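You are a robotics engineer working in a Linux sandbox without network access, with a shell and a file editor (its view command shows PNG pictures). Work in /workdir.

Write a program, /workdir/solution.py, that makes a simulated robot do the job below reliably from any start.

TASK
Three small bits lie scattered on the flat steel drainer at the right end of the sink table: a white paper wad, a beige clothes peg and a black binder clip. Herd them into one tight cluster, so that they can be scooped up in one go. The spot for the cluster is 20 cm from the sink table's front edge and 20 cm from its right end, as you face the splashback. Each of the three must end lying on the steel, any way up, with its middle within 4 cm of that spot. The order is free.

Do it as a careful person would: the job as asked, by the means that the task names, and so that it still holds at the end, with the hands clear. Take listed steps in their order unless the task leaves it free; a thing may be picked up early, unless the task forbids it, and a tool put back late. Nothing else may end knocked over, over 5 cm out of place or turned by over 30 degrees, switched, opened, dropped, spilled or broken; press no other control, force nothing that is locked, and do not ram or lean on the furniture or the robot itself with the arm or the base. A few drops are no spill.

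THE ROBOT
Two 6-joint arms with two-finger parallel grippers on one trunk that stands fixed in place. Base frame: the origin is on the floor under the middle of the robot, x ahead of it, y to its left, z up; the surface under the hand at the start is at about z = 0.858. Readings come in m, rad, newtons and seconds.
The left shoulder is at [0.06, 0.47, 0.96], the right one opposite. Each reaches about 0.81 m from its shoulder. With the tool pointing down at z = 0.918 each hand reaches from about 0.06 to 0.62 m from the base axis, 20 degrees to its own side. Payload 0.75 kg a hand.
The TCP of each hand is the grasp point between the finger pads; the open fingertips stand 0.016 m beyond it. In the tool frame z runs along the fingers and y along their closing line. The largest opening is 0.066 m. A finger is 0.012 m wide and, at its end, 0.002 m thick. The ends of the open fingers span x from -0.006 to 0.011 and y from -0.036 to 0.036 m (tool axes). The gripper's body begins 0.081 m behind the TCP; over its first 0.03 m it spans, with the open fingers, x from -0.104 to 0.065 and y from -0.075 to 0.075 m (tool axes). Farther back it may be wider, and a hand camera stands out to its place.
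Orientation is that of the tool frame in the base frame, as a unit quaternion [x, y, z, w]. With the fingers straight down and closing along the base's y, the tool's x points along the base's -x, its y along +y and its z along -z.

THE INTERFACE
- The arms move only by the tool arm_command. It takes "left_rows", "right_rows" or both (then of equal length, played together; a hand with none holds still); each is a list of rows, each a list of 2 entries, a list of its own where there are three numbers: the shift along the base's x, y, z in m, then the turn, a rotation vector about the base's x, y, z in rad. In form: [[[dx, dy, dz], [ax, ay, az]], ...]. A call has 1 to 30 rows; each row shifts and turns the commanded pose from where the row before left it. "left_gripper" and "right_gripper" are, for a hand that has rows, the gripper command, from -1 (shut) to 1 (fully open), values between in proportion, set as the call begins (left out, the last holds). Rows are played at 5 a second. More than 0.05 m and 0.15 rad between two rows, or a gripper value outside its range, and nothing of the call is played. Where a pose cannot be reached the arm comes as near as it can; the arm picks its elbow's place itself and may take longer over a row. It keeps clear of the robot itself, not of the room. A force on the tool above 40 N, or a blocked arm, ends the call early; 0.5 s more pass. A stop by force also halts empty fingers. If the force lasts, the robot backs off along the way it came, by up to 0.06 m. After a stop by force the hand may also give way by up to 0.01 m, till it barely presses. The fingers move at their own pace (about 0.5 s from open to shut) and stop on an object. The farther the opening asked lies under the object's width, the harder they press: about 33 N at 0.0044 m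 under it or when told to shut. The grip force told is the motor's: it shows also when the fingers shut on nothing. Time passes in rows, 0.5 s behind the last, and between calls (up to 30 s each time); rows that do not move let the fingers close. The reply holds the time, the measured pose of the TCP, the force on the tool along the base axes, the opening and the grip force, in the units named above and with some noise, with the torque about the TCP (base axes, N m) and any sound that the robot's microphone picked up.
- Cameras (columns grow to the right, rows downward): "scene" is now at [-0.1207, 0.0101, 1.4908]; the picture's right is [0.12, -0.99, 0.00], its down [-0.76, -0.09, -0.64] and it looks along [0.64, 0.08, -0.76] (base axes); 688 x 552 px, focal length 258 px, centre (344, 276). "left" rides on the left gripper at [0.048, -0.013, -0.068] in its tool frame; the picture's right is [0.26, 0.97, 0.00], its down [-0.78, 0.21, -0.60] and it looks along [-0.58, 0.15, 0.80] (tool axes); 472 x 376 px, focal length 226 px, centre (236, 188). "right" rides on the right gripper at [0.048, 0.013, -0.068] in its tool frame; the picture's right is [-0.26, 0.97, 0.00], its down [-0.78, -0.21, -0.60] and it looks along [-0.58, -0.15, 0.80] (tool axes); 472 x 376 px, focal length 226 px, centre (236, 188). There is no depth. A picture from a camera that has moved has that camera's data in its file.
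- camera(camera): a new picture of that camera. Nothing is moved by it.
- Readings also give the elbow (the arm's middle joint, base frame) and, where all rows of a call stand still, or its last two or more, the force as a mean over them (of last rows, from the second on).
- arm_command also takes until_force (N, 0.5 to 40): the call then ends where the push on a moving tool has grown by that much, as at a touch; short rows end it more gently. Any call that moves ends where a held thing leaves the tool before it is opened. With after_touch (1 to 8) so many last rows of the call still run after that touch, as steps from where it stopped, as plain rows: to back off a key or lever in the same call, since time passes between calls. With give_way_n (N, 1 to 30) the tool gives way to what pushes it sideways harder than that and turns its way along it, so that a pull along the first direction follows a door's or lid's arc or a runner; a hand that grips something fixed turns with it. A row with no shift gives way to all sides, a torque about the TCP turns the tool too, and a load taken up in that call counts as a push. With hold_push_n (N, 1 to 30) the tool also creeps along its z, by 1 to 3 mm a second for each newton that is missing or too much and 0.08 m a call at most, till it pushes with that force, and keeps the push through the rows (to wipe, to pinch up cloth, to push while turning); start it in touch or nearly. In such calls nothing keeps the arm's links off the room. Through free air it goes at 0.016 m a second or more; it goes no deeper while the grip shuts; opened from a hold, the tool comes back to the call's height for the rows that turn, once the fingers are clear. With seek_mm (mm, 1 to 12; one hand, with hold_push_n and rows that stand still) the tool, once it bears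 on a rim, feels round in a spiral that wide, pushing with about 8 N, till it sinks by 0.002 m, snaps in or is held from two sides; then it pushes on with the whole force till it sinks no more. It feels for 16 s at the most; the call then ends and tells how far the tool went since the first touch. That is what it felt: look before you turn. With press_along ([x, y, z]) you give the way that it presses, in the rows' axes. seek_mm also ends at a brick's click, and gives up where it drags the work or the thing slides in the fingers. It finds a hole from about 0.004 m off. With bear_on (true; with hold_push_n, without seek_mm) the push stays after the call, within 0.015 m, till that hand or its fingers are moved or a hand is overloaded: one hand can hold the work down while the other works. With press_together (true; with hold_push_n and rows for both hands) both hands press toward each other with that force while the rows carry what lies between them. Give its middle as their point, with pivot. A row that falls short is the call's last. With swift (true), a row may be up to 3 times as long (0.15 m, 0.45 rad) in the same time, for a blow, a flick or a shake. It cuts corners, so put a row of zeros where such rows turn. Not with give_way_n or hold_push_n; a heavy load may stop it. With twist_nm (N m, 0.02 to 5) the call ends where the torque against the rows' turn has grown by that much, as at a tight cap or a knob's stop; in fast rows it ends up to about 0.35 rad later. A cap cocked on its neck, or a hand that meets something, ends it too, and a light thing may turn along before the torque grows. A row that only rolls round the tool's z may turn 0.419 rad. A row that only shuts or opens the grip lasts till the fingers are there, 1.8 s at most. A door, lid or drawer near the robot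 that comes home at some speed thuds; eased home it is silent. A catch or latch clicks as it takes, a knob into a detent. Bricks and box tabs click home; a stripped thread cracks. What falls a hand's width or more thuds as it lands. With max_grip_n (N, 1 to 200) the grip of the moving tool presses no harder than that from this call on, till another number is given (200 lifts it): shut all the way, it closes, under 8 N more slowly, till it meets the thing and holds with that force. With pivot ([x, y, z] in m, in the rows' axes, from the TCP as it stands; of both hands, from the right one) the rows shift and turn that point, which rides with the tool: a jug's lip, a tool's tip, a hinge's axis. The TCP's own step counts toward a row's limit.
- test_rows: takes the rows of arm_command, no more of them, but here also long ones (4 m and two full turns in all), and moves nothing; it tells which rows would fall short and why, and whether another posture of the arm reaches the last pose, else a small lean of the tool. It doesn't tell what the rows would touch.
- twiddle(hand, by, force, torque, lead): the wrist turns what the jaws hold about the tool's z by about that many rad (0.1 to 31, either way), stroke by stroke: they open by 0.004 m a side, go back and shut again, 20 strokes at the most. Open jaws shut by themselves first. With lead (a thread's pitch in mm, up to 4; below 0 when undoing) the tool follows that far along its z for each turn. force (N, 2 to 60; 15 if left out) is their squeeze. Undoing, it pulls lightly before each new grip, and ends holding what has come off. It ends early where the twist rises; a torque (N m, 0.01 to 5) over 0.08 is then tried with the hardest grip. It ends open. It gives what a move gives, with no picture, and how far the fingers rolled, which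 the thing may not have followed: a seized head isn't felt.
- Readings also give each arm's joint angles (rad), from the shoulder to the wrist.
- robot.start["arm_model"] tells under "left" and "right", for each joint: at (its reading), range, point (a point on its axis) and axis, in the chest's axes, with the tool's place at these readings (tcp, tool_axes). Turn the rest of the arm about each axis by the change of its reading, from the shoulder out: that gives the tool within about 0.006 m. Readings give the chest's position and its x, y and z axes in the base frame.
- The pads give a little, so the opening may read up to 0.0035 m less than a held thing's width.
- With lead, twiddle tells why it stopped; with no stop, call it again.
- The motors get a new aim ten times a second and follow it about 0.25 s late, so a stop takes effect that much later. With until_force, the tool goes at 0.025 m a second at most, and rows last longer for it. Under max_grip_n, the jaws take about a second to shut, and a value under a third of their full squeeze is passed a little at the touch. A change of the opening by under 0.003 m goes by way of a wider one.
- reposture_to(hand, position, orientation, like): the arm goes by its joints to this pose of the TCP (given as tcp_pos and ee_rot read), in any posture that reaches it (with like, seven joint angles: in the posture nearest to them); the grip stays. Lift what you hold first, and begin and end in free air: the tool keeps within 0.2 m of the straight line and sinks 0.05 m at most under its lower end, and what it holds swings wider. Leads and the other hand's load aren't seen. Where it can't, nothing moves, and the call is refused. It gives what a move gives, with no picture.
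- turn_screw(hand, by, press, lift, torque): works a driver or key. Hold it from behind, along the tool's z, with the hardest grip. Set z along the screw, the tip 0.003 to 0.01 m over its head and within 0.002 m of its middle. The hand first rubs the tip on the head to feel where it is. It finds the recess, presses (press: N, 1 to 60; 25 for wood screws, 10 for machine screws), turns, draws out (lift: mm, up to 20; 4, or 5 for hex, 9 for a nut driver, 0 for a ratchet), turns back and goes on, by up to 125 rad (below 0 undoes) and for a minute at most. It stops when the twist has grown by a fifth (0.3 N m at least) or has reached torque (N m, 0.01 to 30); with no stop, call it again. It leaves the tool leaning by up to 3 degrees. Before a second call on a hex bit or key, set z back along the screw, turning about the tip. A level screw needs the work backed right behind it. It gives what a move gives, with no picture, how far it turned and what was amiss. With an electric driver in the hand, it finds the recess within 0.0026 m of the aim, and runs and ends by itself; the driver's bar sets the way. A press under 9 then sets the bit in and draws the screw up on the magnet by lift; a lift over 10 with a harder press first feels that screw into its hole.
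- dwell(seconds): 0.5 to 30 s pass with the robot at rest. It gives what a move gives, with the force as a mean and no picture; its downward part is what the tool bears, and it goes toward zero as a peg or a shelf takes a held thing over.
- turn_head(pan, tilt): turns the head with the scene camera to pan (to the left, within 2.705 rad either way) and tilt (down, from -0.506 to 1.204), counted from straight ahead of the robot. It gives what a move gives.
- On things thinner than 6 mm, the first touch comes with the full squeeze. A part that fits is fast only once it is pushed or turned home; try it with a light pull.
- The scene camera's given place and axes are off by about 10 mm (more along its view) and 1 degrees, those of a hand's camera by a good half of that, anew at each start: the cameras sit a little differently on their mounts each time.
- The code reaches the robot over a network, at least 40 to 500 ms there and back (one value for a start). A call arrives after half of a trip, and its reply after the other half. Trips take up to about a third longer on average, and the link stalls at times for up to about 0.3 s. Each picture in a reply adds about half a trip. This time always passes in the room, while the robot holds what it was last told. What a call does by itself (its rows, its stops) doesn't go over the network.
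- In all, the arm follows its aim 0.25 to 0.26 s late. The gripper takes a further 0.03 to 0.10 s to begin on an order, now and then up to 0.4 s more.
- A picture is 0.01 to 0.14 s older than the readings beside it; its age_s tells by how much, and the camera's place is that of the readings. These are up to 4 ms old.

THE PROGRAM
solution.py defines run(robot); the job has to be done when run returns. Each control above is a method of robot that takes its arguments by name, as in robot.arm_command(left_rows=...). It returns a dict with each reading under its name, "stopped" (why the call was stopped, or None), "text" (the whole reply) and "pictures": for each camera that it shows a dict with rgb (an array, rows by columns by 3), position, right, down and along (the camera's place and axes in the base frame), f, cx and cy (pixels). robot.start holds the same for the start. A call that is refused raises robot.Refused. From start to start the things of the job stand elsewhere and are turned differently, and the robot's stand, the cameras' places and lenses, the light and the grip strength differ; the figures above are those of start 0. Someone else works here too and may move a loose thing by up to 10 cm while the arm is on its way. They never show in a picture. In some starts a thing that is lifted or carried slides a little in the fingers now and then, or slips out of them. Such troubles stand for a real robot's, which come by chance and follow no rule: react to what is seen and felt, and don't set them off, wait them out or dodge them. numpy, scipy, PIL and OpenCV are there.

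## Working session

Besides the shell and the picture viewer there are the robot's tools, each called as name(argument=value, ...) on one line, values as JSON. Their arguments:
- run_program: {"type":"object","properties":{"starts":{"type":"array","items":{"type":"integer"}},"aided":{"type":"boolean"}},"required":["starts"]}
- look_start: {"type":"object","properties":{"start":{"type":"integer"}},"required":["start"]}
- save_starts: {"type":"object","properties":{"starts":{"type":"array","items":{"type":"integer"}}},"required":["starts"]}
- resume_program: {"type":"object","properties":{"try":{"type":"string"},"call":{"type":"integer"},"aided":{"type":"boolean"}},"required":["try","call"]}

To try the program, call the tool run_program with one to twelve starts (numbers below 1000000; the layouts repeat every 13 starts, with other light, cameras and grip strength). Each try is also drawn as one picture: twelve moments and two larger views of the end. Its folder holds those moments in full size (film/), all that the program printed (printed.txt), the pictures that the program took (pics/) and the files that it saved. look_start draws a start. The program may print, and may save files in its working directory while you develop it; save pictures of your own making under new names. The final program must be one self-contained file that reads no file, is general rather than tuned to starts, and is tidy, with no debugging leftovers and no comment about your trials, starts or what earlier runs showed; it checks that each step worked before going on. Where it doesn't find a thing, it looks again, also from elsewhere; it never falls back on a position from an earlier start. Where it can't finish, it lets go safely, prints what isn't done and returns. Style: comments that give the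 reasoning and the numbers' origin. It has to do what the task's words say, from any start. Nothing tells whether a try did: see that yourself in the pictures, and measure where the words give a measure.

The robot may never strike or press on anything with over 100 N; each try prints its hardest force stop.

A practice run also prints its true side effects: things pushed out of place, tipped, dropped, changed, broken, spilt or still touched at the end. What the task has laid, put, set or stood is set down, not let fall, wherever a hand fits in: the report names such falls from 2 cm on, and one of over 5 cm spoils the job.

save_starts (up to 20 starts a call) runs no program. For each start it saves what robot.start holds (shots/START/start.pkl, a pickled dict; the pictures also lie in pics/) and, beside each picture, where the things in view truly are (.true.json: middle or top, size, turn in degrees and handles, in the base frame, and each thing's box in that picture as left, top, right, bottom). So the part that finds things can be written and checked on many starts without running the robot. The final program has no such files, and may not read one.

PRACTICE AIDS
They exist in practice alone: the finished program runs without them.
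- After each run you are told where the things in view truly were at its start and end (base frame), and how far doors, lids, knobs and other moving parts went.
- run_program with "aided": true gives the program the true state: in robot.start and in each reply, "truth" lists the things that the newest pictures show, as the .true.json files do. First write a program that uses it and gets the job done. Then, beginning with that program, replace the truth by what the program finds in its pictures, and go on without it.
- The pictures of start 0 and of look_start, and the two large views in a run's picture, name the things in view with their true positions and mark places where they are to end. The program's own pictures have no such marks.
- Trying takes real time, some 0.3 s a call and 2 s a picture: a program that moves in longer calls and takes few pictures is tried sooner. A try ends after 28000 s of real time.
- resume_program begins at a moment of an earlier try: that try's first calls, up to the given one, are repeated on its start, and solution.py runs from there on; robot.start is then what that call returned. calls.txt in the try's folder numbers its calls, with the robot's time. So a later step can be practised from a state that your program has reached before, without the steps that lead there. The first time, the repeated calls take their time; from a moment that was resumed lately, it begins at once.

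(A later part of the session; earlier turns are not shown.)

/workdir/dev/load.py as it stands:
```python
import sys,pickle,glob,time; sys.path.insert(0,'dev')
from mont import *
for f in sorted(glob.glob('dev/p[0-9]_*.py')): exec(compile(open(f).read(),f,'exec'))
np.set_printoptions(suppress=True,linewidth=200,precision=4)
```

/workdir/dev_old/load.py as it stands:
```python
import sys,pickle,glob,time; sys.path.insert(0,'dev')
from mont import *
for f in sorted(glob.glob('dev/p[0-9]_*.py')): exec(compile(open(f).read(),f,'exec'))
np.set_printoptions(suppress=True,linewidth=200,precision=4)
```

```bash
cd /workdir && ls dev && cat dev/p2_see.py
```

```text
a1.py
a10.py
a11.py
a2.py
a3.py
a4.py
a5.py
a6.py
a7.py
a8.py
a9.py
agg.py
dbg.py
e1.py
e2.py
e3.py
e4.py
e5.py
ends.py
final_v1.py
final_v2.py
harness.py
head.py
head2.py
kin.py
load.py
mk.sh
mkset.py
mont.py
p1_arm.py
p2_see.py
p3_bits.py
p4_plan.py
p5_job.py
pics.py
rep.py
setlib.py
sub.py
t1.py
t10.py
t11.py
t12.py
t13.py
t14.py
t15.py
t16.py
t17.py
t18.py
t19.py
t2.py
t20.py
t21.py
t22.py
t23.py
t24.py
t25.py
t26.py
t27.py
t28.py
t29.py
t3.py
t30.py
t4.py
t5.py
t6.py
t7.py
t8.py
t9.py


class View:
    """A picture and its camera. Brightness is kept as its logarithm, so that contrasts do not depend on the light."""

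    def __init__(self, picture):
        self.log = cv2.GaussianBlur(np.log(picture["rgb"].astype(np.float32) + 8), (0, 0), 0.7)
        self.origin = np.array(picture["position"], float)
        self.axes = np.array([picture["right"], picture["down"], picture["along"]], float)
        self.focal = picture["f"]
        self.centre = np.array([picture["cx"], picture["cy"]]) - 0.5
        self.hidden = np.zeros(self.log.shape[:2], np.float32)    # 1 where the robot's fingers cover the picture

    def project(self, rays, axes):
        seen = rays @ axes.T
        return self.centre + self.focal * seen[..., :2] / np.maximum(seen[..., 2:], 1e-3)

    def sample(self, image, pixels, outside=None):
        flat = pixels.reshape(-1, pixels.shape[-2], 2).astype(np.float32)
        border = dict(borderMode=cv2.BORDER_REPLICATE) if outside is None else dict(borderValue=outside)
        values = cv2.remap(image, flat, None, cv2.INTER_LINEAR, **border)
        return values.reshape(pixels.shape[:-1] + image.shape[2:])

    def on_steel(self, xy):
        """The pixels at which points of the steel's plane show."""
        return self.project(np.concatenate([xy, np.full(xy.shape[:-1] + (1,), STEEL_Z)], -1) - self.origin, self.axes)

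    def move(self, table, onto):
        """Shift and turn the camera so that the table, as fitted to this picture, comes to lie on an earlier fit."""
        self.origin[:2] = onto.to_base(table.to_own(self.origin[:2]))
        self.axes = self.axes @ turn((onto.yaw - table.yaw) * UP).T

    def to_steel(self, pixels):
        rays = np.concatenate([(pixels - self.centre) / self.focal, np.ones(pixels.shape[:-1] + (1,))], -1) @ self.axes
        return self.origin[:2] + rays[..., :2] * (STEEL_Z - self.origin[2]) / rays[..., 2:]


def grid(*steps):
    return np.stack(np.meshgrid(*steps, indexing="ij"), -1)


class HandCamera:
    """A hand's camera. It sits some millimetres off its given place, so it is placed by the fingers that it sees."""

    # A finger's outline, fitted to pictures of it: down its outer edge on the camera's side, along its end and up
    # its inner edge. Tool x, distance outwards from the pad, tool z from the end.
    FINGER = np.array([[0.0154, 0.008, -0.03], [0.008, -0.001, 0], [-0.003, -0.0005, 0], [-0.0115, -0.0005, -0.05]])

    def __init__(self, arm, picture):
        view = View(picture)
        self.axes = view.axes @ arm.rot                 # both in the tool's axes, from between the fingertips
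        self.given = (view.origin - arm.tip) @ arm.rot
        self.brightest = view.log.mean(-1)
        self.shift = np.zeros(3)

    def outlines(self, width):
        return np.array([(self.FINGER + [0, width / 2, 0]) * [1, side, 1] for side in (-1, 1)])

    def settle(self, view):
        """Move the camera till the open fingers' outline lies on that of the parts that are dark in every picture."""
        self.brightest = np.maximum(self.brightest, view.log.mean(-1))
        ends = self.outlines(Arm.OPEN)
        parts = np.linspace(0.08, 0.92, 8)[:, None, None, None]
        points = ends[:, :-1] + parts * np.diff(ends, axis=1)
        outward = unit(bearing(left_of(np.diff(view.project(ends - self.given, self.axes), axis=1))))
        outward *= np.array([-1, 1])[:, None, None]
        self.shift = np.zeros(3)
        for step, count, gap in ((0.002, 10, 4.0), (0.0005, 5, 1.5)):    # coarse over 2 cm each way, then fine
            shifts = self.shift + step * grid(*[np.arange(-count, count + 1)] * 3).reshape(-1, 3)
            pixels = view.project(points - self.given - shifts[:, None, None, None], self.axes)
            inside, outside = (view.sample(self.brightest, (pixels + way * gap * outward).reshape(len(shifts), -1, 2))
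                               for way in (-1, 1))
            self.shift = shifts[np.tanh((outside - inside) / 0.6).sum(1).argmax()]

    def view(self, picture, width):
        """The picture as seen from where the camera truly is, with the fingers masked."""
        view = View(picture)
        if width > Arm.OPEN - 0.001:
            self.settle(view)
        for outline in view.project(self.outlines(width) - self.given - self.shift, self.axes):
            top, low = (tip + 10 * (far - tip) for tip, far in (outline[[1, 0]], outline[[2, 3]]))
            cv2.fillPoly(view.hidden, [np.array([top, outline[1], outline[2], low], np.int32)], 1.0)
        view.origin += self.shift @ self.axes.T @ view.axes
        return view


class Table:
    """The sink table's top. Its own coordinates: (from the front edge, from the right end)."""

    # The task's 20 cm and 20 cm. The steel's top, which the camera measures, ends up to 1 cm inside the table's
    # right end, so half of that is taken off.
    SPOT = np.array([0.20, 0.195])
    # The basin's front right corner, its back rim and its corner radius, and the table's depth, as they measure in
    # a top view of the table.
    BASIN, BASIN_BACK, BASIN_RADIUS, DEPTH = np.array([0.065, 0.41]), 0.575, 0.08, 0.70
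    # Straight stretches of the outline: from, to, and the direction in which the steel lies.
    EDGES = [((0.0, 0.02), (0.0, 0.62), (1, 0)), ((0.02, 0.0), (0.62, 0.0), (0, 1)),
             ((0.15, BASIN[1]), (0.48, BASIN[1]), (0, -1)), ((BASIN[0], 0.50), (BASIN[0], 0.66), (-1, 0))]

    def __init__(self, corner, yaw):
        self.corner, self.yaw = np.array(corner), yaw
        self.axes = np.array([unit(yaw), left_of(unit(yaw))])
        self.spot = self.to_base(self.SPOT)

    def to_base(self, own):
        return self.corner + own @ self.axes

    def to_own(self, xy):
        return (xy - self.corner) @ self.axes.T

    def room(self, xy):
        """How far points lie inside the steel, from its edges and from the basin; negative off it."""
        u, v = np.moveaxis(self.to_own(xy), -1, 0)
        r = self.BASIN_RADIUS
        du, dv = np.maximum(self.BASIN[0] + r - u, u - self.BASIN_BACK + r), self.BASIN[1] + r - v
        basin = np.hypot(np.maximum(du, 0), np.maximum(dv, 0)) + np.minimum(np.maximum(du, dv), 0) - r
        return np.minimum.reduce([u, v, basin, self.DEPTH - u])

    def may_hold(self, xy, margin):
        """On the drainer, or on the strip that leads from it along the front of the basin."""
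        u, v = np.moveaxis(self.to_own(xy), -1, 0)
        return (self.room(xy) > margin) & ((v < self.BASIN[1] + 0.02) | (u < self.BASIN[0] + self.BASIN_RADIUS))

    @classmethod
    def outline(cls):
        """Points every 2 cm along the edges, the inward direction at each, and the number of its edge."""
        points = [np.linspace(a, b, int(np.hypot(*np.subtract(b, a)) / 0.02) + 1) for a, b, _ in cls.EDGES]
        edge = np.repeat(np.arange(len(points)), [len(p) for p in points])
        return np.concatenate(points), np.array([inward for _, _, inward in cls.EDGES], float)[edge], edge

    @classmethod
    def roughly(cls, view):
        """Slide the outline over a top view: edges on it, plain steel just inside it. Returns table and scale.

        The camera's errors of height and tilt make the table seem up to 5 % larger or smaller than it is."""
        cell = 0.003    # about one pixel of the scene camera
        points, inward, _ = cls.outline()
        near = points[:, 0] < 0.45    # farther back the camera's error stretches the view too much
        cells = grid(np.arange(0.0, 1.0, cell), np.arange(-0.5, 0.7, cell))
        patterns = {scale: np.zeros((2, 170, 240), np.float32) for scale in np.linspace(0.95, 1.05, 5)}
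        for scale, pattern in patterns.items():
            for p, n in zip(points[near] * scale, inward[near]):
                for gap, weight in ((0.0, 1), (0.015, -1 / 3), (0.025, -1 / 3), (0.035, -1 / 3)):
                    pattern[(np.abs(n).argmax(), *np.round((p + gap * n) / cell).astype(int))] += weight
        best = (-np.inf,)
        for yaw in np.radians(np.arange(-10, 11, 2)):
            frame = cls((0, 0), yaw)
            top = view.sample(view.log, view.on_steel(frame.to_base(cells)))
            slopes = [ndimage.gaussian_filter(top, (1, 1, 0), order=(1 - axis, axis, 0)) for axis in (0, 1)]
            edges = np.minimum(np.abs(slopes).max(-1) / 0.02, 1)    # capped, so that a faint edge counts in full
            for scale, pattern in patterns.items():
                score = sum(cv2.matchTemplate(edges[axis], pattern[axis], cv2.TM_CCORR) for axis in (0, 1))
                at = np.unravel_index(score.argmax(), score.shape)
                if score[at] > best[0]:
                    best = (score[at], cls(frame.to_base(cells[at]), yaw), scale)
        return best[1:]

    @classmethod
    def find(cls, view):
        """Fit the outline to a scene picture and correct the view's tilt and height by it. None if it does not fit."""
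        table, scale = cls.roughly(view)
        points, inward, edge = cls.outline()
        origin, axes = view.origin.copy(), view.axes.copy()
        across, along = np.arange(0.022, -0.016, -0.001), np.linspace(-0.01, 0.01, 7)
        strips = (points[:, None, None] + across[:, None, None] * inward[:, None, None]
                  + along[:, None] * left_of(inward)[:, None, None])
        shrink = (1 / scale - 1) * (np.append(table.corner, STEEL_Z) - origin)    # towards the point under the camera
        fit = np.array([*(table.corner + shrink[:2]), table.yaw, 0.0, 0.0, -shrink[2]])

        def adopt(fit):
            view.axes, view.origin = axes @ turn([fit[3], fit[4], 0]).T, origin + fit[5] * UP
            return cls(fit[:2], fit[2])

        for _ in range(4):
            # Walking outwards over the plain steel, the first marked change is the edge, whatever lies beyond it.
            table = adopt(fit)
            profile = view.sample(view.log, view.on_steel(table.to_base(strips))).mean(2)
            slope = np.abs(ndimage.gaussian_filter1d(profile, 1.2, axis=1, order=1)).max(-1)
            marked = (slope > np.maximum(0.006, 0.25 * slope.max(1, keepdims=True))) & (slope > np.roll(slope, -1, 1))
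            found, inside = marked.any(1), across[marked.argmax(1)]
            pixels = view.on_steel(table.to_base(points + inside[:, None] * inward))[found]

            def misses(fit):
                # The camera is known to about 1 degree and 1 cm; an edge is found to about 1.5 mm.
                off = adopt(fit).to_own(view.to_steel(pixels)) - points[found]
                return np.append((off * inward[found]).sum(1) / 0.0015, fit[3:] / [0.017, 0.017, 0.012])

            fit = optimize.least_squares(misses, fit, loss="cauchy", x_scale=0.01).x
        # The front edge, the right end and the basin's side fix the spot; most of each must have lain on the outline.
        settled = found & (np.abs(inside) < 0.004)
        table = adopt(fit); table.q=[settled[edge == k].mean() for k in range(4)]; table.scale=scale; table.fit=fit
        return table if all(settled[edge == k].mean() > 0.0 for k in range(3)) else None
```

```bash
cd /workdir && cat dev/t30.py && cat dev/sub.py && cat dev/mk.sh
```

```text
exec(open('dev/load.py').read())
from multiprocessing import Pool
cv2.setNumThreads(1)
SC=pickle.load(open('pics/scenes.pkl','rb'))
def one(i):
    e=SC[i]; v=View(e['p']); t0=time.time(); t=Table.find(v); dt=time.time()-t0
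    if t is None: return None
    E=[]
    for k in (Peg,Clip):
        if k.name in e['T']:
            tr=e['T'][k.name]; y=np.radians(tr['yaw']+90); c=np.array(tr['centre'][:2])-k.MIDDLE*unit(y)-e['corner']
            b=k.find(v,t,t.to_base(c),.025)
            if b: E.append((np.linalg.norm(c-.2),(t.to_own(b.xy)-c)*1000))
    return dict(q=getattr(t,'q',[1]*4),scale=getattr(t,'scale',1),E=E,dt=dt)
if __name__=='__main__':
    with Pool(2) as p: R=p.map(one,range(len(SC)))
    print('none',[(i,SC[i]['d']) for i,r in enumerate(R) if r is None],'time',np.mean([r['dt'] for r in R if r]))
    Q=np.array([r['q'] for r in R if r]); print(np.percentile(Q,[0,1,5,25,50],axis=0).T.round(2))
    print(np.unique([round(r['scale'],3) for r in R if r],return_counts=True))
    for near in (True,False):
        A=np.array([e for r in R if r for d,e in r['E'] if (d<.06)==near]); print(near,len(A),np.percentile(A,[0,1,5,50,95,99,100],axis=0).T.round())
    print([(i,SC[i]['d'][5:],e.round().tolist()) for i,r in enumerate(R) if r for d,e in r['E'] if np.abs(e).max()>10][:20])
def sub(path,*pairs):
    s=open(path).read()
    for a,b in pairs:
        assert s.count(a)==1,(path,a,s.count(a)); s=s.replace(a,b)
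    open(path,'w').write(s)
#!/bin/sh
cd /workdir; cat dev/p[0-9]_*.py dev/dbg.py dev/harness.py $1 > solution.py; python -c "import solution"
```

```bash
cd /workdir && cat dev/p1_arm.py dev/p3_bits.py
```

```text
"""Herd a paper wad, a clothes peg and a binder clip into a cluster on the drainer.

Nothing is gripped or lifted. Two fingertips, set a little apart so that a bit centres itself between them, push it
over the steel in short straight strokes. The scene camera finds the table and the bits; the hand's camera aims each
stroke and checks what it did. Lengths are in metres and angles in radians, in the base frame.
"""
from dataclasses import dataclass, replace
from functools import cached_property

import cv2
import numpy as np
from scipy import ndimage, optimize
from scipy.spatial.transform import Rotation

UP = np.array([0.0, 0.0, 1.0])
STEEL_Z = 0.858           # as given; it is felt for again before every stroke
ALLOWED = 0.04            # the task's limit for a bit's distance from the spot
NEAR_ENOUGH = 0.026       # that limit less the errors in finding the table (7 mm) and the bit (7 mm)
LOOK_HEIGHT = 0.037       # over the 16 mm high clip, with 13 mm for the arm's error and 8 mm for a leaning finger
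TRAVEL_HEIGHT = 0.09      # leaves room for the dip of a move by the joints
LANDING_GAP = 0.011       # the fingers come down this far from a bit, twice the error of a look
LONGEST_STROKE = 0.083    # a bit that slips off anywhere on it is still in the hand camera's view at its end
MAX_LEAN = np.radians(35)    # leaning the hand outwards adds up to 12 cm of reach
MAX_ROLL = np.radians(162)   # the wrist's range, less a reserve for the lean
EASY_REACH, FULL_REACH = 0.565, 0.595    # shoulder to wrist: the elbow well bent, and nearly straight
PARKS = {"left": (0.28, 0.42, 1.09), "right": (0.25, -0.30, 1.09)}    # out of the scene camera's view of the drainer
HEAD_POSES = [(0.0, 0.9), (0.2, 1.05), (-0.2, 0.75)]                  # pan and tilt; each shows the whole drainer


def unit(angle):
    return np.stack([np.cos(angle), np.sin(angle)], -1)


def left_of(v):
    return np.stack([-v[..., 1], v[..., 0]], -1)


def bearing(v):
    return np.arctan2(v[..., 1], v[..., 0])


def wrap(angle):
    return (angle + np.pi) % (2 * np.pi) - np.pi


def turn(vector):
    return Rotation.from_rotvec(vector).as_matrix()


def turn_between(a, b):
    """Rotation vector, in base axes, that takes orientation a to b."""
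    return Rotation.from_matrix(b @ a.T).as_rotvec()


def tool_axes(facing, lean=(0.0, 0.0)):
    """Fingers down, the hand camera looking towards `facing`; then the tips swung out by the angle vector `lean`."""
    ahead = np.append(unit(facing), 0.0)
    upright = np.column_stack([-ahead, np.cross(UP, ahead), -UP])
    return turn([lean[1], -lean[0], 0.0]) @ upright


def corner_drop(rot, width):
    """How far the lowest corner of the leaning fingertips lies under the point midway between them."""
    return -min(rot[2, 0] * x + rot[2, 1] * y for x in (-0.003, 0.008) for y in (-width / 2 - 0.002, width / 2 + 0.002))


class Blocked(Exception):
    """An arm did not get where it was sent."""


class Arm:
    """One arm, steered by the point midway between its fingertips.

    Friction lets each joint trail its command, by up to a centimetre at the tips, and a stroke must keep its height to
    2 mm. So moves are planned in joint angles, and each joint's command is led by the amount that it will trail."""

    TIP = np.array([0.0, 0.0, 0.016])   # fingertips beyond the TCP
    JOINTS = [0, 1, 3, 4, 5, 6]         # the third of the seven readings is a dummy
    OPEN = 0.066                        # the largest opening

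    def __init__(self, robot, side):
        self.robot, self.side = robot, side
        start = robot.start
        model = start["arm_model"][side]
        chest, origin = np.array(start["chest axes"]).T, np.array(start["chest position"])
        self.zero = np.array(model["at"])[self.JOINTS]
        self.pivots = np.array(model["point"])[self.JOINTS] @ chest.T + origin
        self.axes = np.array(model["axis"])[self.JOINTS] @ chest.T
        self.axes /= np.linalg.norm(self.axes, axis=1, keepdims=True)
        self.tcp0 = chest @ model["tcp"] + origin
        self.rot0 = Rotation.from_matrix(chest @ np.array(model["tool_axes"]).T).as_matrix()
        self.shoulder = self.pivots[1]
        self.hand_length = np.linalg.norm(self.tcp0 + self.rot0 @ self.TIP - self.pivots[4])
        self.offset = np.zeros(2)    # what this arm reads at a place, less what the scene camera makes of it
        self.floor = 0.0             # how far above STEEL_Z it read when it last touched the steel
        self.floor_limit = np.inf    # how high it may read at the next touch, going by that one
        self.read(start)
        self.sag = np.array([0.0, 0.0025, 0.004, 0.0, 0.004, 0.0])    # the dead bands' middles, refined on the way
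        self.aim = self.q - self.dead_band(self.q)[1]                 # joint angles of the commanded pose

    def forward(self, q):
        """TCP, tool axes and Jacobian at joint angles q."""
        rot, shift, columns = np.eye(3), np.zeros(3), []
        for pivot, axis, angle in zip(self.pivots, self.axes, q - self.zero):
            columns.append((rot @ pivot + shift, rot @ axis))
            step = turn(axis * angle)
            shift = shift + rot @ (pivot - step @ pivot)
            rot = rot @ step
        tcp = rot @ self.tcp0 + shift
        return tcp, rot @ self.rot0, np.array([[*np.cross(a, tcp - p), *a] for p, a in columns]).T

    def inverse(self, tip, rot, q):
        """Joint angles nearest to q that put the fingertips at this pose."""
        q = np.array(q, float)
        for _ in range(40):
            tcp, now, jac = self.forward(q)
            miss = np.append(tip - rot @ self.TIP - tcp, turn_between(now, rot))
            if np.abs(miss).max() < 1e-5:
                return q
            step = np.linalg.solve(jac.T @ jac + 1e-6 * np.eye(6), jac.T @ miss)
            q += step * min(1.0, 0.3 / np.abs(step).max())
        raise Blocked(f"the {self.side} arm cannot reach {np.round(tip, 3)}")

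    def read(self, reply):
        self.rot = Rotation.from_quat(reply[self.side + "_ee_rot"]).as_matrix()
        self.tip = np.array(reply[self.side + "_tcp_pos"]) + self.rot @ self.TIP
        self.lift = reply[self.side + "_ft_force"][2]
        self.width = reply[self.side + "_width"]
        self.q = np.array(reply[self.side + "_joint angles"])[self.JOINTS]
        try:    # the pose reads finer than the joint angles do
            self.q = self.inverse(self.tip, self.rot, self.q)
        except Blocked:
            pass

    def dead_band(self, q):
        """Half width and middle of each joint's dead band, the gap between command and reading when it reverses.

        These are measured properties of the arm. The shoulder's grow with its load, so with the hand's distance."""
        far = np.linalg.norm((self.forward(q)[0] - self.shoulder)[:2])
        half = np.array([0.0025, 0.008 + 0.026 * far, 0.007, 0.004, 0.006, 0.002])
        return half, self.sag + [0.0, 0.037 * far, 0.0, 0.0, 0.0, 0.0]

    def follow(self, path, width=None, free=True):
        """Play a list of joint vectors, one a row. After a move that ends `free` of contact, its miss is learnt."""
        half, middle = self.dead_band(self.q)
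        side = np.clip((self.q - self.aim - middle) / half, -1, 1)
        aims, before = [], self.q
        for q in path:
            # A joint that hardly has to move is left in peace: 3 mrad are under 2 mm at the tips.
            sure = np.clip(np.abs(q - before) * len(path) / 0.003, 0, 1)
            side = side * (1 - sure) - sure * np.sign(q - before)
            half, middle = self.dead_band(q)
            if not aims:    # the first rows only take up the slack
                aims = list(np.linspace(self.aim, before - self.dead_band(before)[1] - side * half, 4)[1:])
            aims.append(q - middle - side * half)
            before = q
        rows = []
        tcp, rot, _ = self.forward(self.aim)
        for aim in aims:
            next_tcp, next_rot, _ = self.forward(aim)
            shift, swing = next_tcp - tcp, turn_between(rot, next_rot)
            parts = int(max(np.linalg.norm(shift) / 0.049, np.linalg.norm(swing) / 0.147)) + 1    # a row's limits
            rows += [[(shift / parts).tolist(), (swing / parts).tolist()]] * parts
            tcp, rot = next_tcp, next_rot
        grip = {} if width is None else {self.side + "_gripper": 2 * width / self.OPEN - 1}
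        for first in range(0, len(rows), 30):
            reply = self.robot.arm_command(**{self.side + "_rows": rows[first:first + 30]}, **grip)
            self.read(reply)
            if reply["stopped"]:
                self.aim = self.q.copy()    # a stop resets the command to the measured pose
                raise Blocked(f"the {self.side} arm was stopped: {reply['stopped']}")
        self.aim = aims[-1]
        if free:
            self.sag += self.q - path[-1]

    def line(self, tip, rot, pace=0.015, **how):
        """Straight to a pose, `pace` metres a row."""
        shift, swing = np.asarray(tip) - self.tip, turn_between(self.rot, rot)
        rows = int(max(np.linalg.norm(shift) / pace, np.linalg.norm(swing) / 0.1)) + 1
        path = [self.q]
        for part in np.arange(1, rows + 1) / rows:
            path.append(self.inverse(self.tip + part * shift, turn(part * swing) @ self.rot, path[-1]))
        self.follow(path[1:], **how)

    def joints_for(self, tip, rot):
        """Joint angles for a pose, elbow up and the wrist's roll within half a turn of its middle."""
        mirror = -self.axes[0, 2]
        out = bearing(np.asarray(tip) - self.shoulder)
        seed = np.array([-mirror * out, 0.4, 1.4, 0.0, 1.3, mirror * wrap(bearing(-rot[:, 0]) - out)])
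        return self.inverse(tip, rot, seed)

    def swing(self, tip, rot, **how):
        """To a pose by the joints, which keeps the way within reach and the wrist within its range."""
        goal = self.joints_for(tip, rot)
        rows = int(np.abs((goal - self.q) * [1, 1, 1, 1, 1, 0.7]).max() / 0.09) + 2    # under 0.5 rad a second
        self.follow(list(np.linspace(self.q, goal, rows + 1)[1:]), **how)


def box(x, y, z):
    return grid(x, y, z).reshape(-1, 3)


class TopView:
    """A square of the steel's plane as seen from above, for sliding shapes over it."""

    BORDER = 0.07    # the longest bit reaches this far from its centre, with its height seen aslant

    def __init__(self, view, centre, reach, cell, others=()):
        self.view, self.centre, self.cell = view, np.array(centre), cell
        self.border, half = round(self.BORDER / cell), round(reach / cell)
        steps = np.arange(-half - self.border, half + self.border + 1) * cell
        self.size = 2 * half + 1
        everywhere = self.centre + grid(steps, steps)
        self.places = self.at(everywhere, (0, 0))
        self.pixels = view.on_steel(everywhere)
        self.shown = view.sample(cv2.dilate(view.hidden, np.ones((9, 9))), self.pixels, outside=1.0) < 0.5
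        self.grain = np.linalg.norm(view.origin - [*centre, STEEL_Z]) / view.focal    # a pixel's size on the steel
        self.room = np.full(self.shown.shape, np.inf)                                 # the gap to the other things
        for other in others:
            self.room = np.minimum(self.room, other.gap_to(everywhere))

    def look_up(self, image, blur):
        return self.view.sample(cv2.GaussianBlur(image, (0, 0), blur / self.grain), self.pixels)

    def steps(self, image, floor):
        """The sharp edges of an image, as vectors up each step and as long as it is high.

        Slopes under `floor` a pixel are left out, and with them the steel's reflections, which are all blurred."""
        slope = np.stack(np.gradient(image)[::-1], -1)
        slope *= np.maximum(1 - floor / (np.linalg.norm(slope, axis=-1, keepdims=True) + 1e-6), 0)
        slack = 0.0015    # a bit's outline is known no better than this
        slope = self.look_up(slope, slack) * self.shown[..., None]
        along = np.stack([(slope * way).sum(-1) for way in np.gradient(self.pixels, self.cell, axis=(0, 1))], -1)
        return (along * np.sqrt(2 * np.pi) * np.hypot(slack, self.grain)).astype(np.float32)

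    @cached_property
    def light_steps(self):
        return self.steps(self.view.log.mean(-1), 0.025)    # the floors lie just above the cameras' grain

    @cached_property
    def orange_steps(self):
        return self.steps(self.view.log[..., 0] - self.view.log[..., 2], 0.005)

    @cached_property
    def white(self):
        """Brighter than the surroundings, in the colour that the peg lacks."""
        return self.look_up(self.view.log[..., 2], 0.0005) - self.look_up(self.view.log[..., 2], 0.008)

    @cached_property
    def lines(self):
        """1 on thin lines, bright or dark, 0 on plain steel, and below 0 where another thing leaves no room for one."""
        grey = self.view.log.mean(-1)
        fine = np.abs(grey - cv2.GaussianBlur(grey, (0, 0), 2.0))
        lines = np.minimum(self.look_up(fine, 0.0012) / 0.06, 1) * self.shown
        return np.where(self.room > 0.002, lines, np.minimum(self.room / 0.01, 0))

    def at(self, field, offset):
        """The field's values at this offset from every candidate place."""
        i, j = (min(max(self.border + round(o / self.cell), 0), 2 * self.border) for o in offset)
        return field[i:i + self.size, j:j + self.size]


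class Bit:
    """One of the three things: the centre on which it slides, and the direction of its long axis.

    Each kind has, from the thing's measured size: BODY, points that span its shape in its own axes, and DISCS, its
    footprint (x, y, radius). Its `match` scores about 0.7 on the thing itself; SURE lies between the score of a
    poorly lit one and that of glints and shadows. `cradle` gives, for a push in some direction, the opening of the
    fingers, the direction that the thing will take up between them, and a price for the risk that it will not."""

    MIDDLE = 0.0    # how far its middle lies ahead of that centre
    SOLID = None    # how many of its discs take a push, if not all
    MARGIN = 0.0    # how far inside the steel's edges it is looked for

    def __init__(self, xy, yaw, score=0.0):
        self.xy, self.yaw, self.score = np.array(xy), yaw, score

    @property
    def middle(self):
        return self.xy + self.MIDDLE * unit(self.yaw)

    @staticmethod
    def place(points, xy, yaw):
        return xy + points[..., :1] * unit(yaw) + points[..., 1:2] * left_of(unit(yaw))

    def discs(self, count=None):
        """Its footprint as a set of discs, or the first few of them: centres and radii."""
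        return self.place(self.DISCS[:count], self.xy, self.yaw), self.DISCS[:count, 2]

    def gap_to(self, points):
        centres, radii = self.discs()
        return (np.linalg.norm(points[..., None, :] - centres, axis=-1) - radii).min(-1)

    def detour(self, target):
        """How much longer than the straight line its way to the target is."""
        return 0.0

    @classmethod
    def seen_at(cls, top, points, yaw):
        """Where raised points of the thing show on the steel's plane, relative to its centre."""
        eye, height = top.view.origin[:2], top.view.origin[2] - STEEL_Z
        return eye + (cls.place(points, top.centre, yaw) - eye) * height / (height - points[:, 2:]) - top.centre

    @classmethod
    def outlined(cls, top, steps, yaw, height):
        """Share of the body's outline along which there is a step of this height inwards."""
        hull = cv2.convexHull(cls.seen_at(top, cls.BODY, yaw).astype(np.float32))[:, 0].astype(float)
        sides = np.roll(hull, -1, 0) - hull
        lengths = np.linalg.norm(sides, axis=1)
        ends = np.cumsum(lengths)
        way = (np.arange(32) + 0.5) / 32 * ends[-1]
        i = np.searchsorted(ends, way)
        tangents = sides[i] / lengths[i, None]
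        points = hull[i] + tangents * (way - ends[i] + lengths[i])[:, None]
        inward = (left_of(tangents) / height).astype(np.float32)
        return np.mean([np.tanh(top.at(steps, p) @ n) for p, n in zip(points, inward)], axis=0)

    @classmethod
    def find(cls, view, table, centre, radius, others=(), slack=0.0, facing=None):
        """The best match within `radius` of `centre`, apart from the things in `others`; None if it is a poor one.

        It may seem to lie `slack` beyond the steel's edges. A close call between two directions goes to `facing`."""
        best = cls(centre, 0.0)
        for cell, reach, yaws in ((0.002, radius, cls.YAWS), (0.001, 0.01, cls.YAWS), (0.0005, 0.004, cls.FINE_YAWS)):
            top = TopView(view, best.xy, reach, cell, others)
            allowed = table.may_hold(top.places, cls.MARGIN - slack) & top.at(top.shown & (top.room > 0.002), (0, 0))
            yaws = yaws + (best.yaw if yaws is cls.FINE_YAWS else 0)
            scores = np.array([np.where(allowed, cls.match(top, yaw), -1) for yaw in yaws])
            bias = np.zeros(len(yaws)) if facing is None else 0.05 * np.tanh(2 * np.cos(yaws - facing))
            k, i, j = np.unravel_index((scores + bias[:, None, None]).argmax(), scores.shape)
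            best = cls(top.places[i, j], yaws[k], scores[k, i, j])
        return best if best.score > cls.SURE else None


class Peg(Bit):
    name = "clothes peg"
    BODY = box((-0.036, 0.036), (-0.006, 0.006), (0.0, 0.010))
    DISCS = np.array([[x, 0, 0.0065] for x in np.linspace(-0.03, 0.03, 9)])
    YAWS, FINE_YAWS = np.radians(np.arange(0, 180, 6)), np.radians(np.arange(-4, 5, 2))
    SURE = 0.36

    @classmethod
    def match(cls, top, yaw):
        """Its wood is some 30 % redder than the steel, in light and in shade."""
        return cls.outlined(top, top.orange_steps, yaw, 0.3)

    def cradle(self, heading):
        """Pushed on its side it swings round till it lies against both fingers. Too near end on it slips past.

        An opening of 30 mm keeps both fingers on its 72 mm even with a centimetre's error."""
        slant = abs(wrap(2 * (self.yaw - heading) + np.pi)) / 2
        return None if slant > np.radians(38) else (0.030, heading + np.pi / 2, 0.003 * slant ** 2)

    def detour(self, target):
        """A target that lies off its end takes a curve, since each stroke turns the peg only so far."""
        along, across = np.abs((target - self.xy) @ np.array([unit(self.yaw), left_of(unit(self.yaw))]).T)
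        return min(0.6 * max(0.0, along - 0.6 * across - 0.01), 0.02)


class Clip(Bit):
    name = "binder clip"
    # x runs from the centre of the black body to the wire handles, which lie flat at half its height.
    MIDDLE = 0.016
    BODY = np.vstack([box((-0.0105,), (-0.016, 0.016), (0.001, 0.016)), box((0.006,), (-0.016, 0.016), (0.015,)),
                      box((0.010,), (-0.016, 0.016), (0.005,))])
    WIRE = np.vstack([box(np.linspace(0.018, 0.039, 6), (-0.006, 0.006), (0.007,)), [0.042, 0, 0.007]])
    DISCS = np.array([[x, y, 0.0065] for x in (-0.004, 0.004) for y in (-0.0095, 0, 0.0095)]
                     + [[x, 0, 0.0065] for x in (0.016, 0.026, 0.036)])
    SOLID = 6       # the fingers slide along the wires till they meet the body
    YAWS, FINE_YAWS = np.radians(np.arange(0, 360, 10)), np.radians(np.arange(-6, 7, 3))
    SURE = 0.45

    @classmethod
    def match(cls, top, yaw):
        """A dark body with a sharp outline, unlike a shadow, and thin wires at one end."""
        wire = sum(top.at(top.lines, p) for p in cls.seen_at(top, cls.WIRE, yaw)) / len(cls.WIRE)
        return 0.75 * cls.outlined(top, top.light_steps, yaw, -0.3) + 0.25 * wire

    def cradle(self, heading):
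        """Wires that point at the fingers are let in between them; slightly askew, one finger may catch their end.

        Otherwise the opening is 14 mm, so that both fingers meet the body even on its 21 mm side."""
        askew = abs(wrap(self.yaw - heading + np.pi))
        if askew < np.radians(6):
            return 0.024, self.yaw, 0.001
        return 0.014, self.yaw, 0.004 if askew < np.radians(25) else 0.0


class Wad(Bit):
    name = "paper wad"
    BODY = np.array([[*0.0055 * unit(k * np.pi / 6), z] for k in range(12) for z in (0.004, 0.007)])
    DISCS = np.array([[0, 0, 0.0075]])
    YAWS, FINE_YAWS = np.zeros(1), np.zeros(1)
    MARGIN = 0.008    # the steel's rounded edges glint
    SURE = 0.33

    @classmethod
    def match(cls, top, yaw):
        """A spot that is whiter than the steel on nearly every side; edges and glare are not."""
        middle = cls.seen_at(top, np.array([[0, 0, 0.006]]), yaw)[0]
        around = unit(np.arange(12) * np.pi / 6)
        inner = sum(top.at(top.white, middle + r * d) for d in around for r in (0.002, 0.004)) / 24
        ring = np.sort([top.at(top.white, middle + 0.012 * d) for d in around], axis=0)
        return inner - ring[-3:].mean(0) + 0.3 * cls.outlined(top, top.light_steps, yaw, 0.1)

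    def cradle(self, heading):
        """A gap of 3 mm, too narrow for its corners. Wedged in a wider one, so light a thing can shoot off like a pip.

        It slips off sideways more easily for that, which costs only another stroke."""
        return 0.003, 0.0, 0.0


KINDS = (Peg, Clip, Wad)
```

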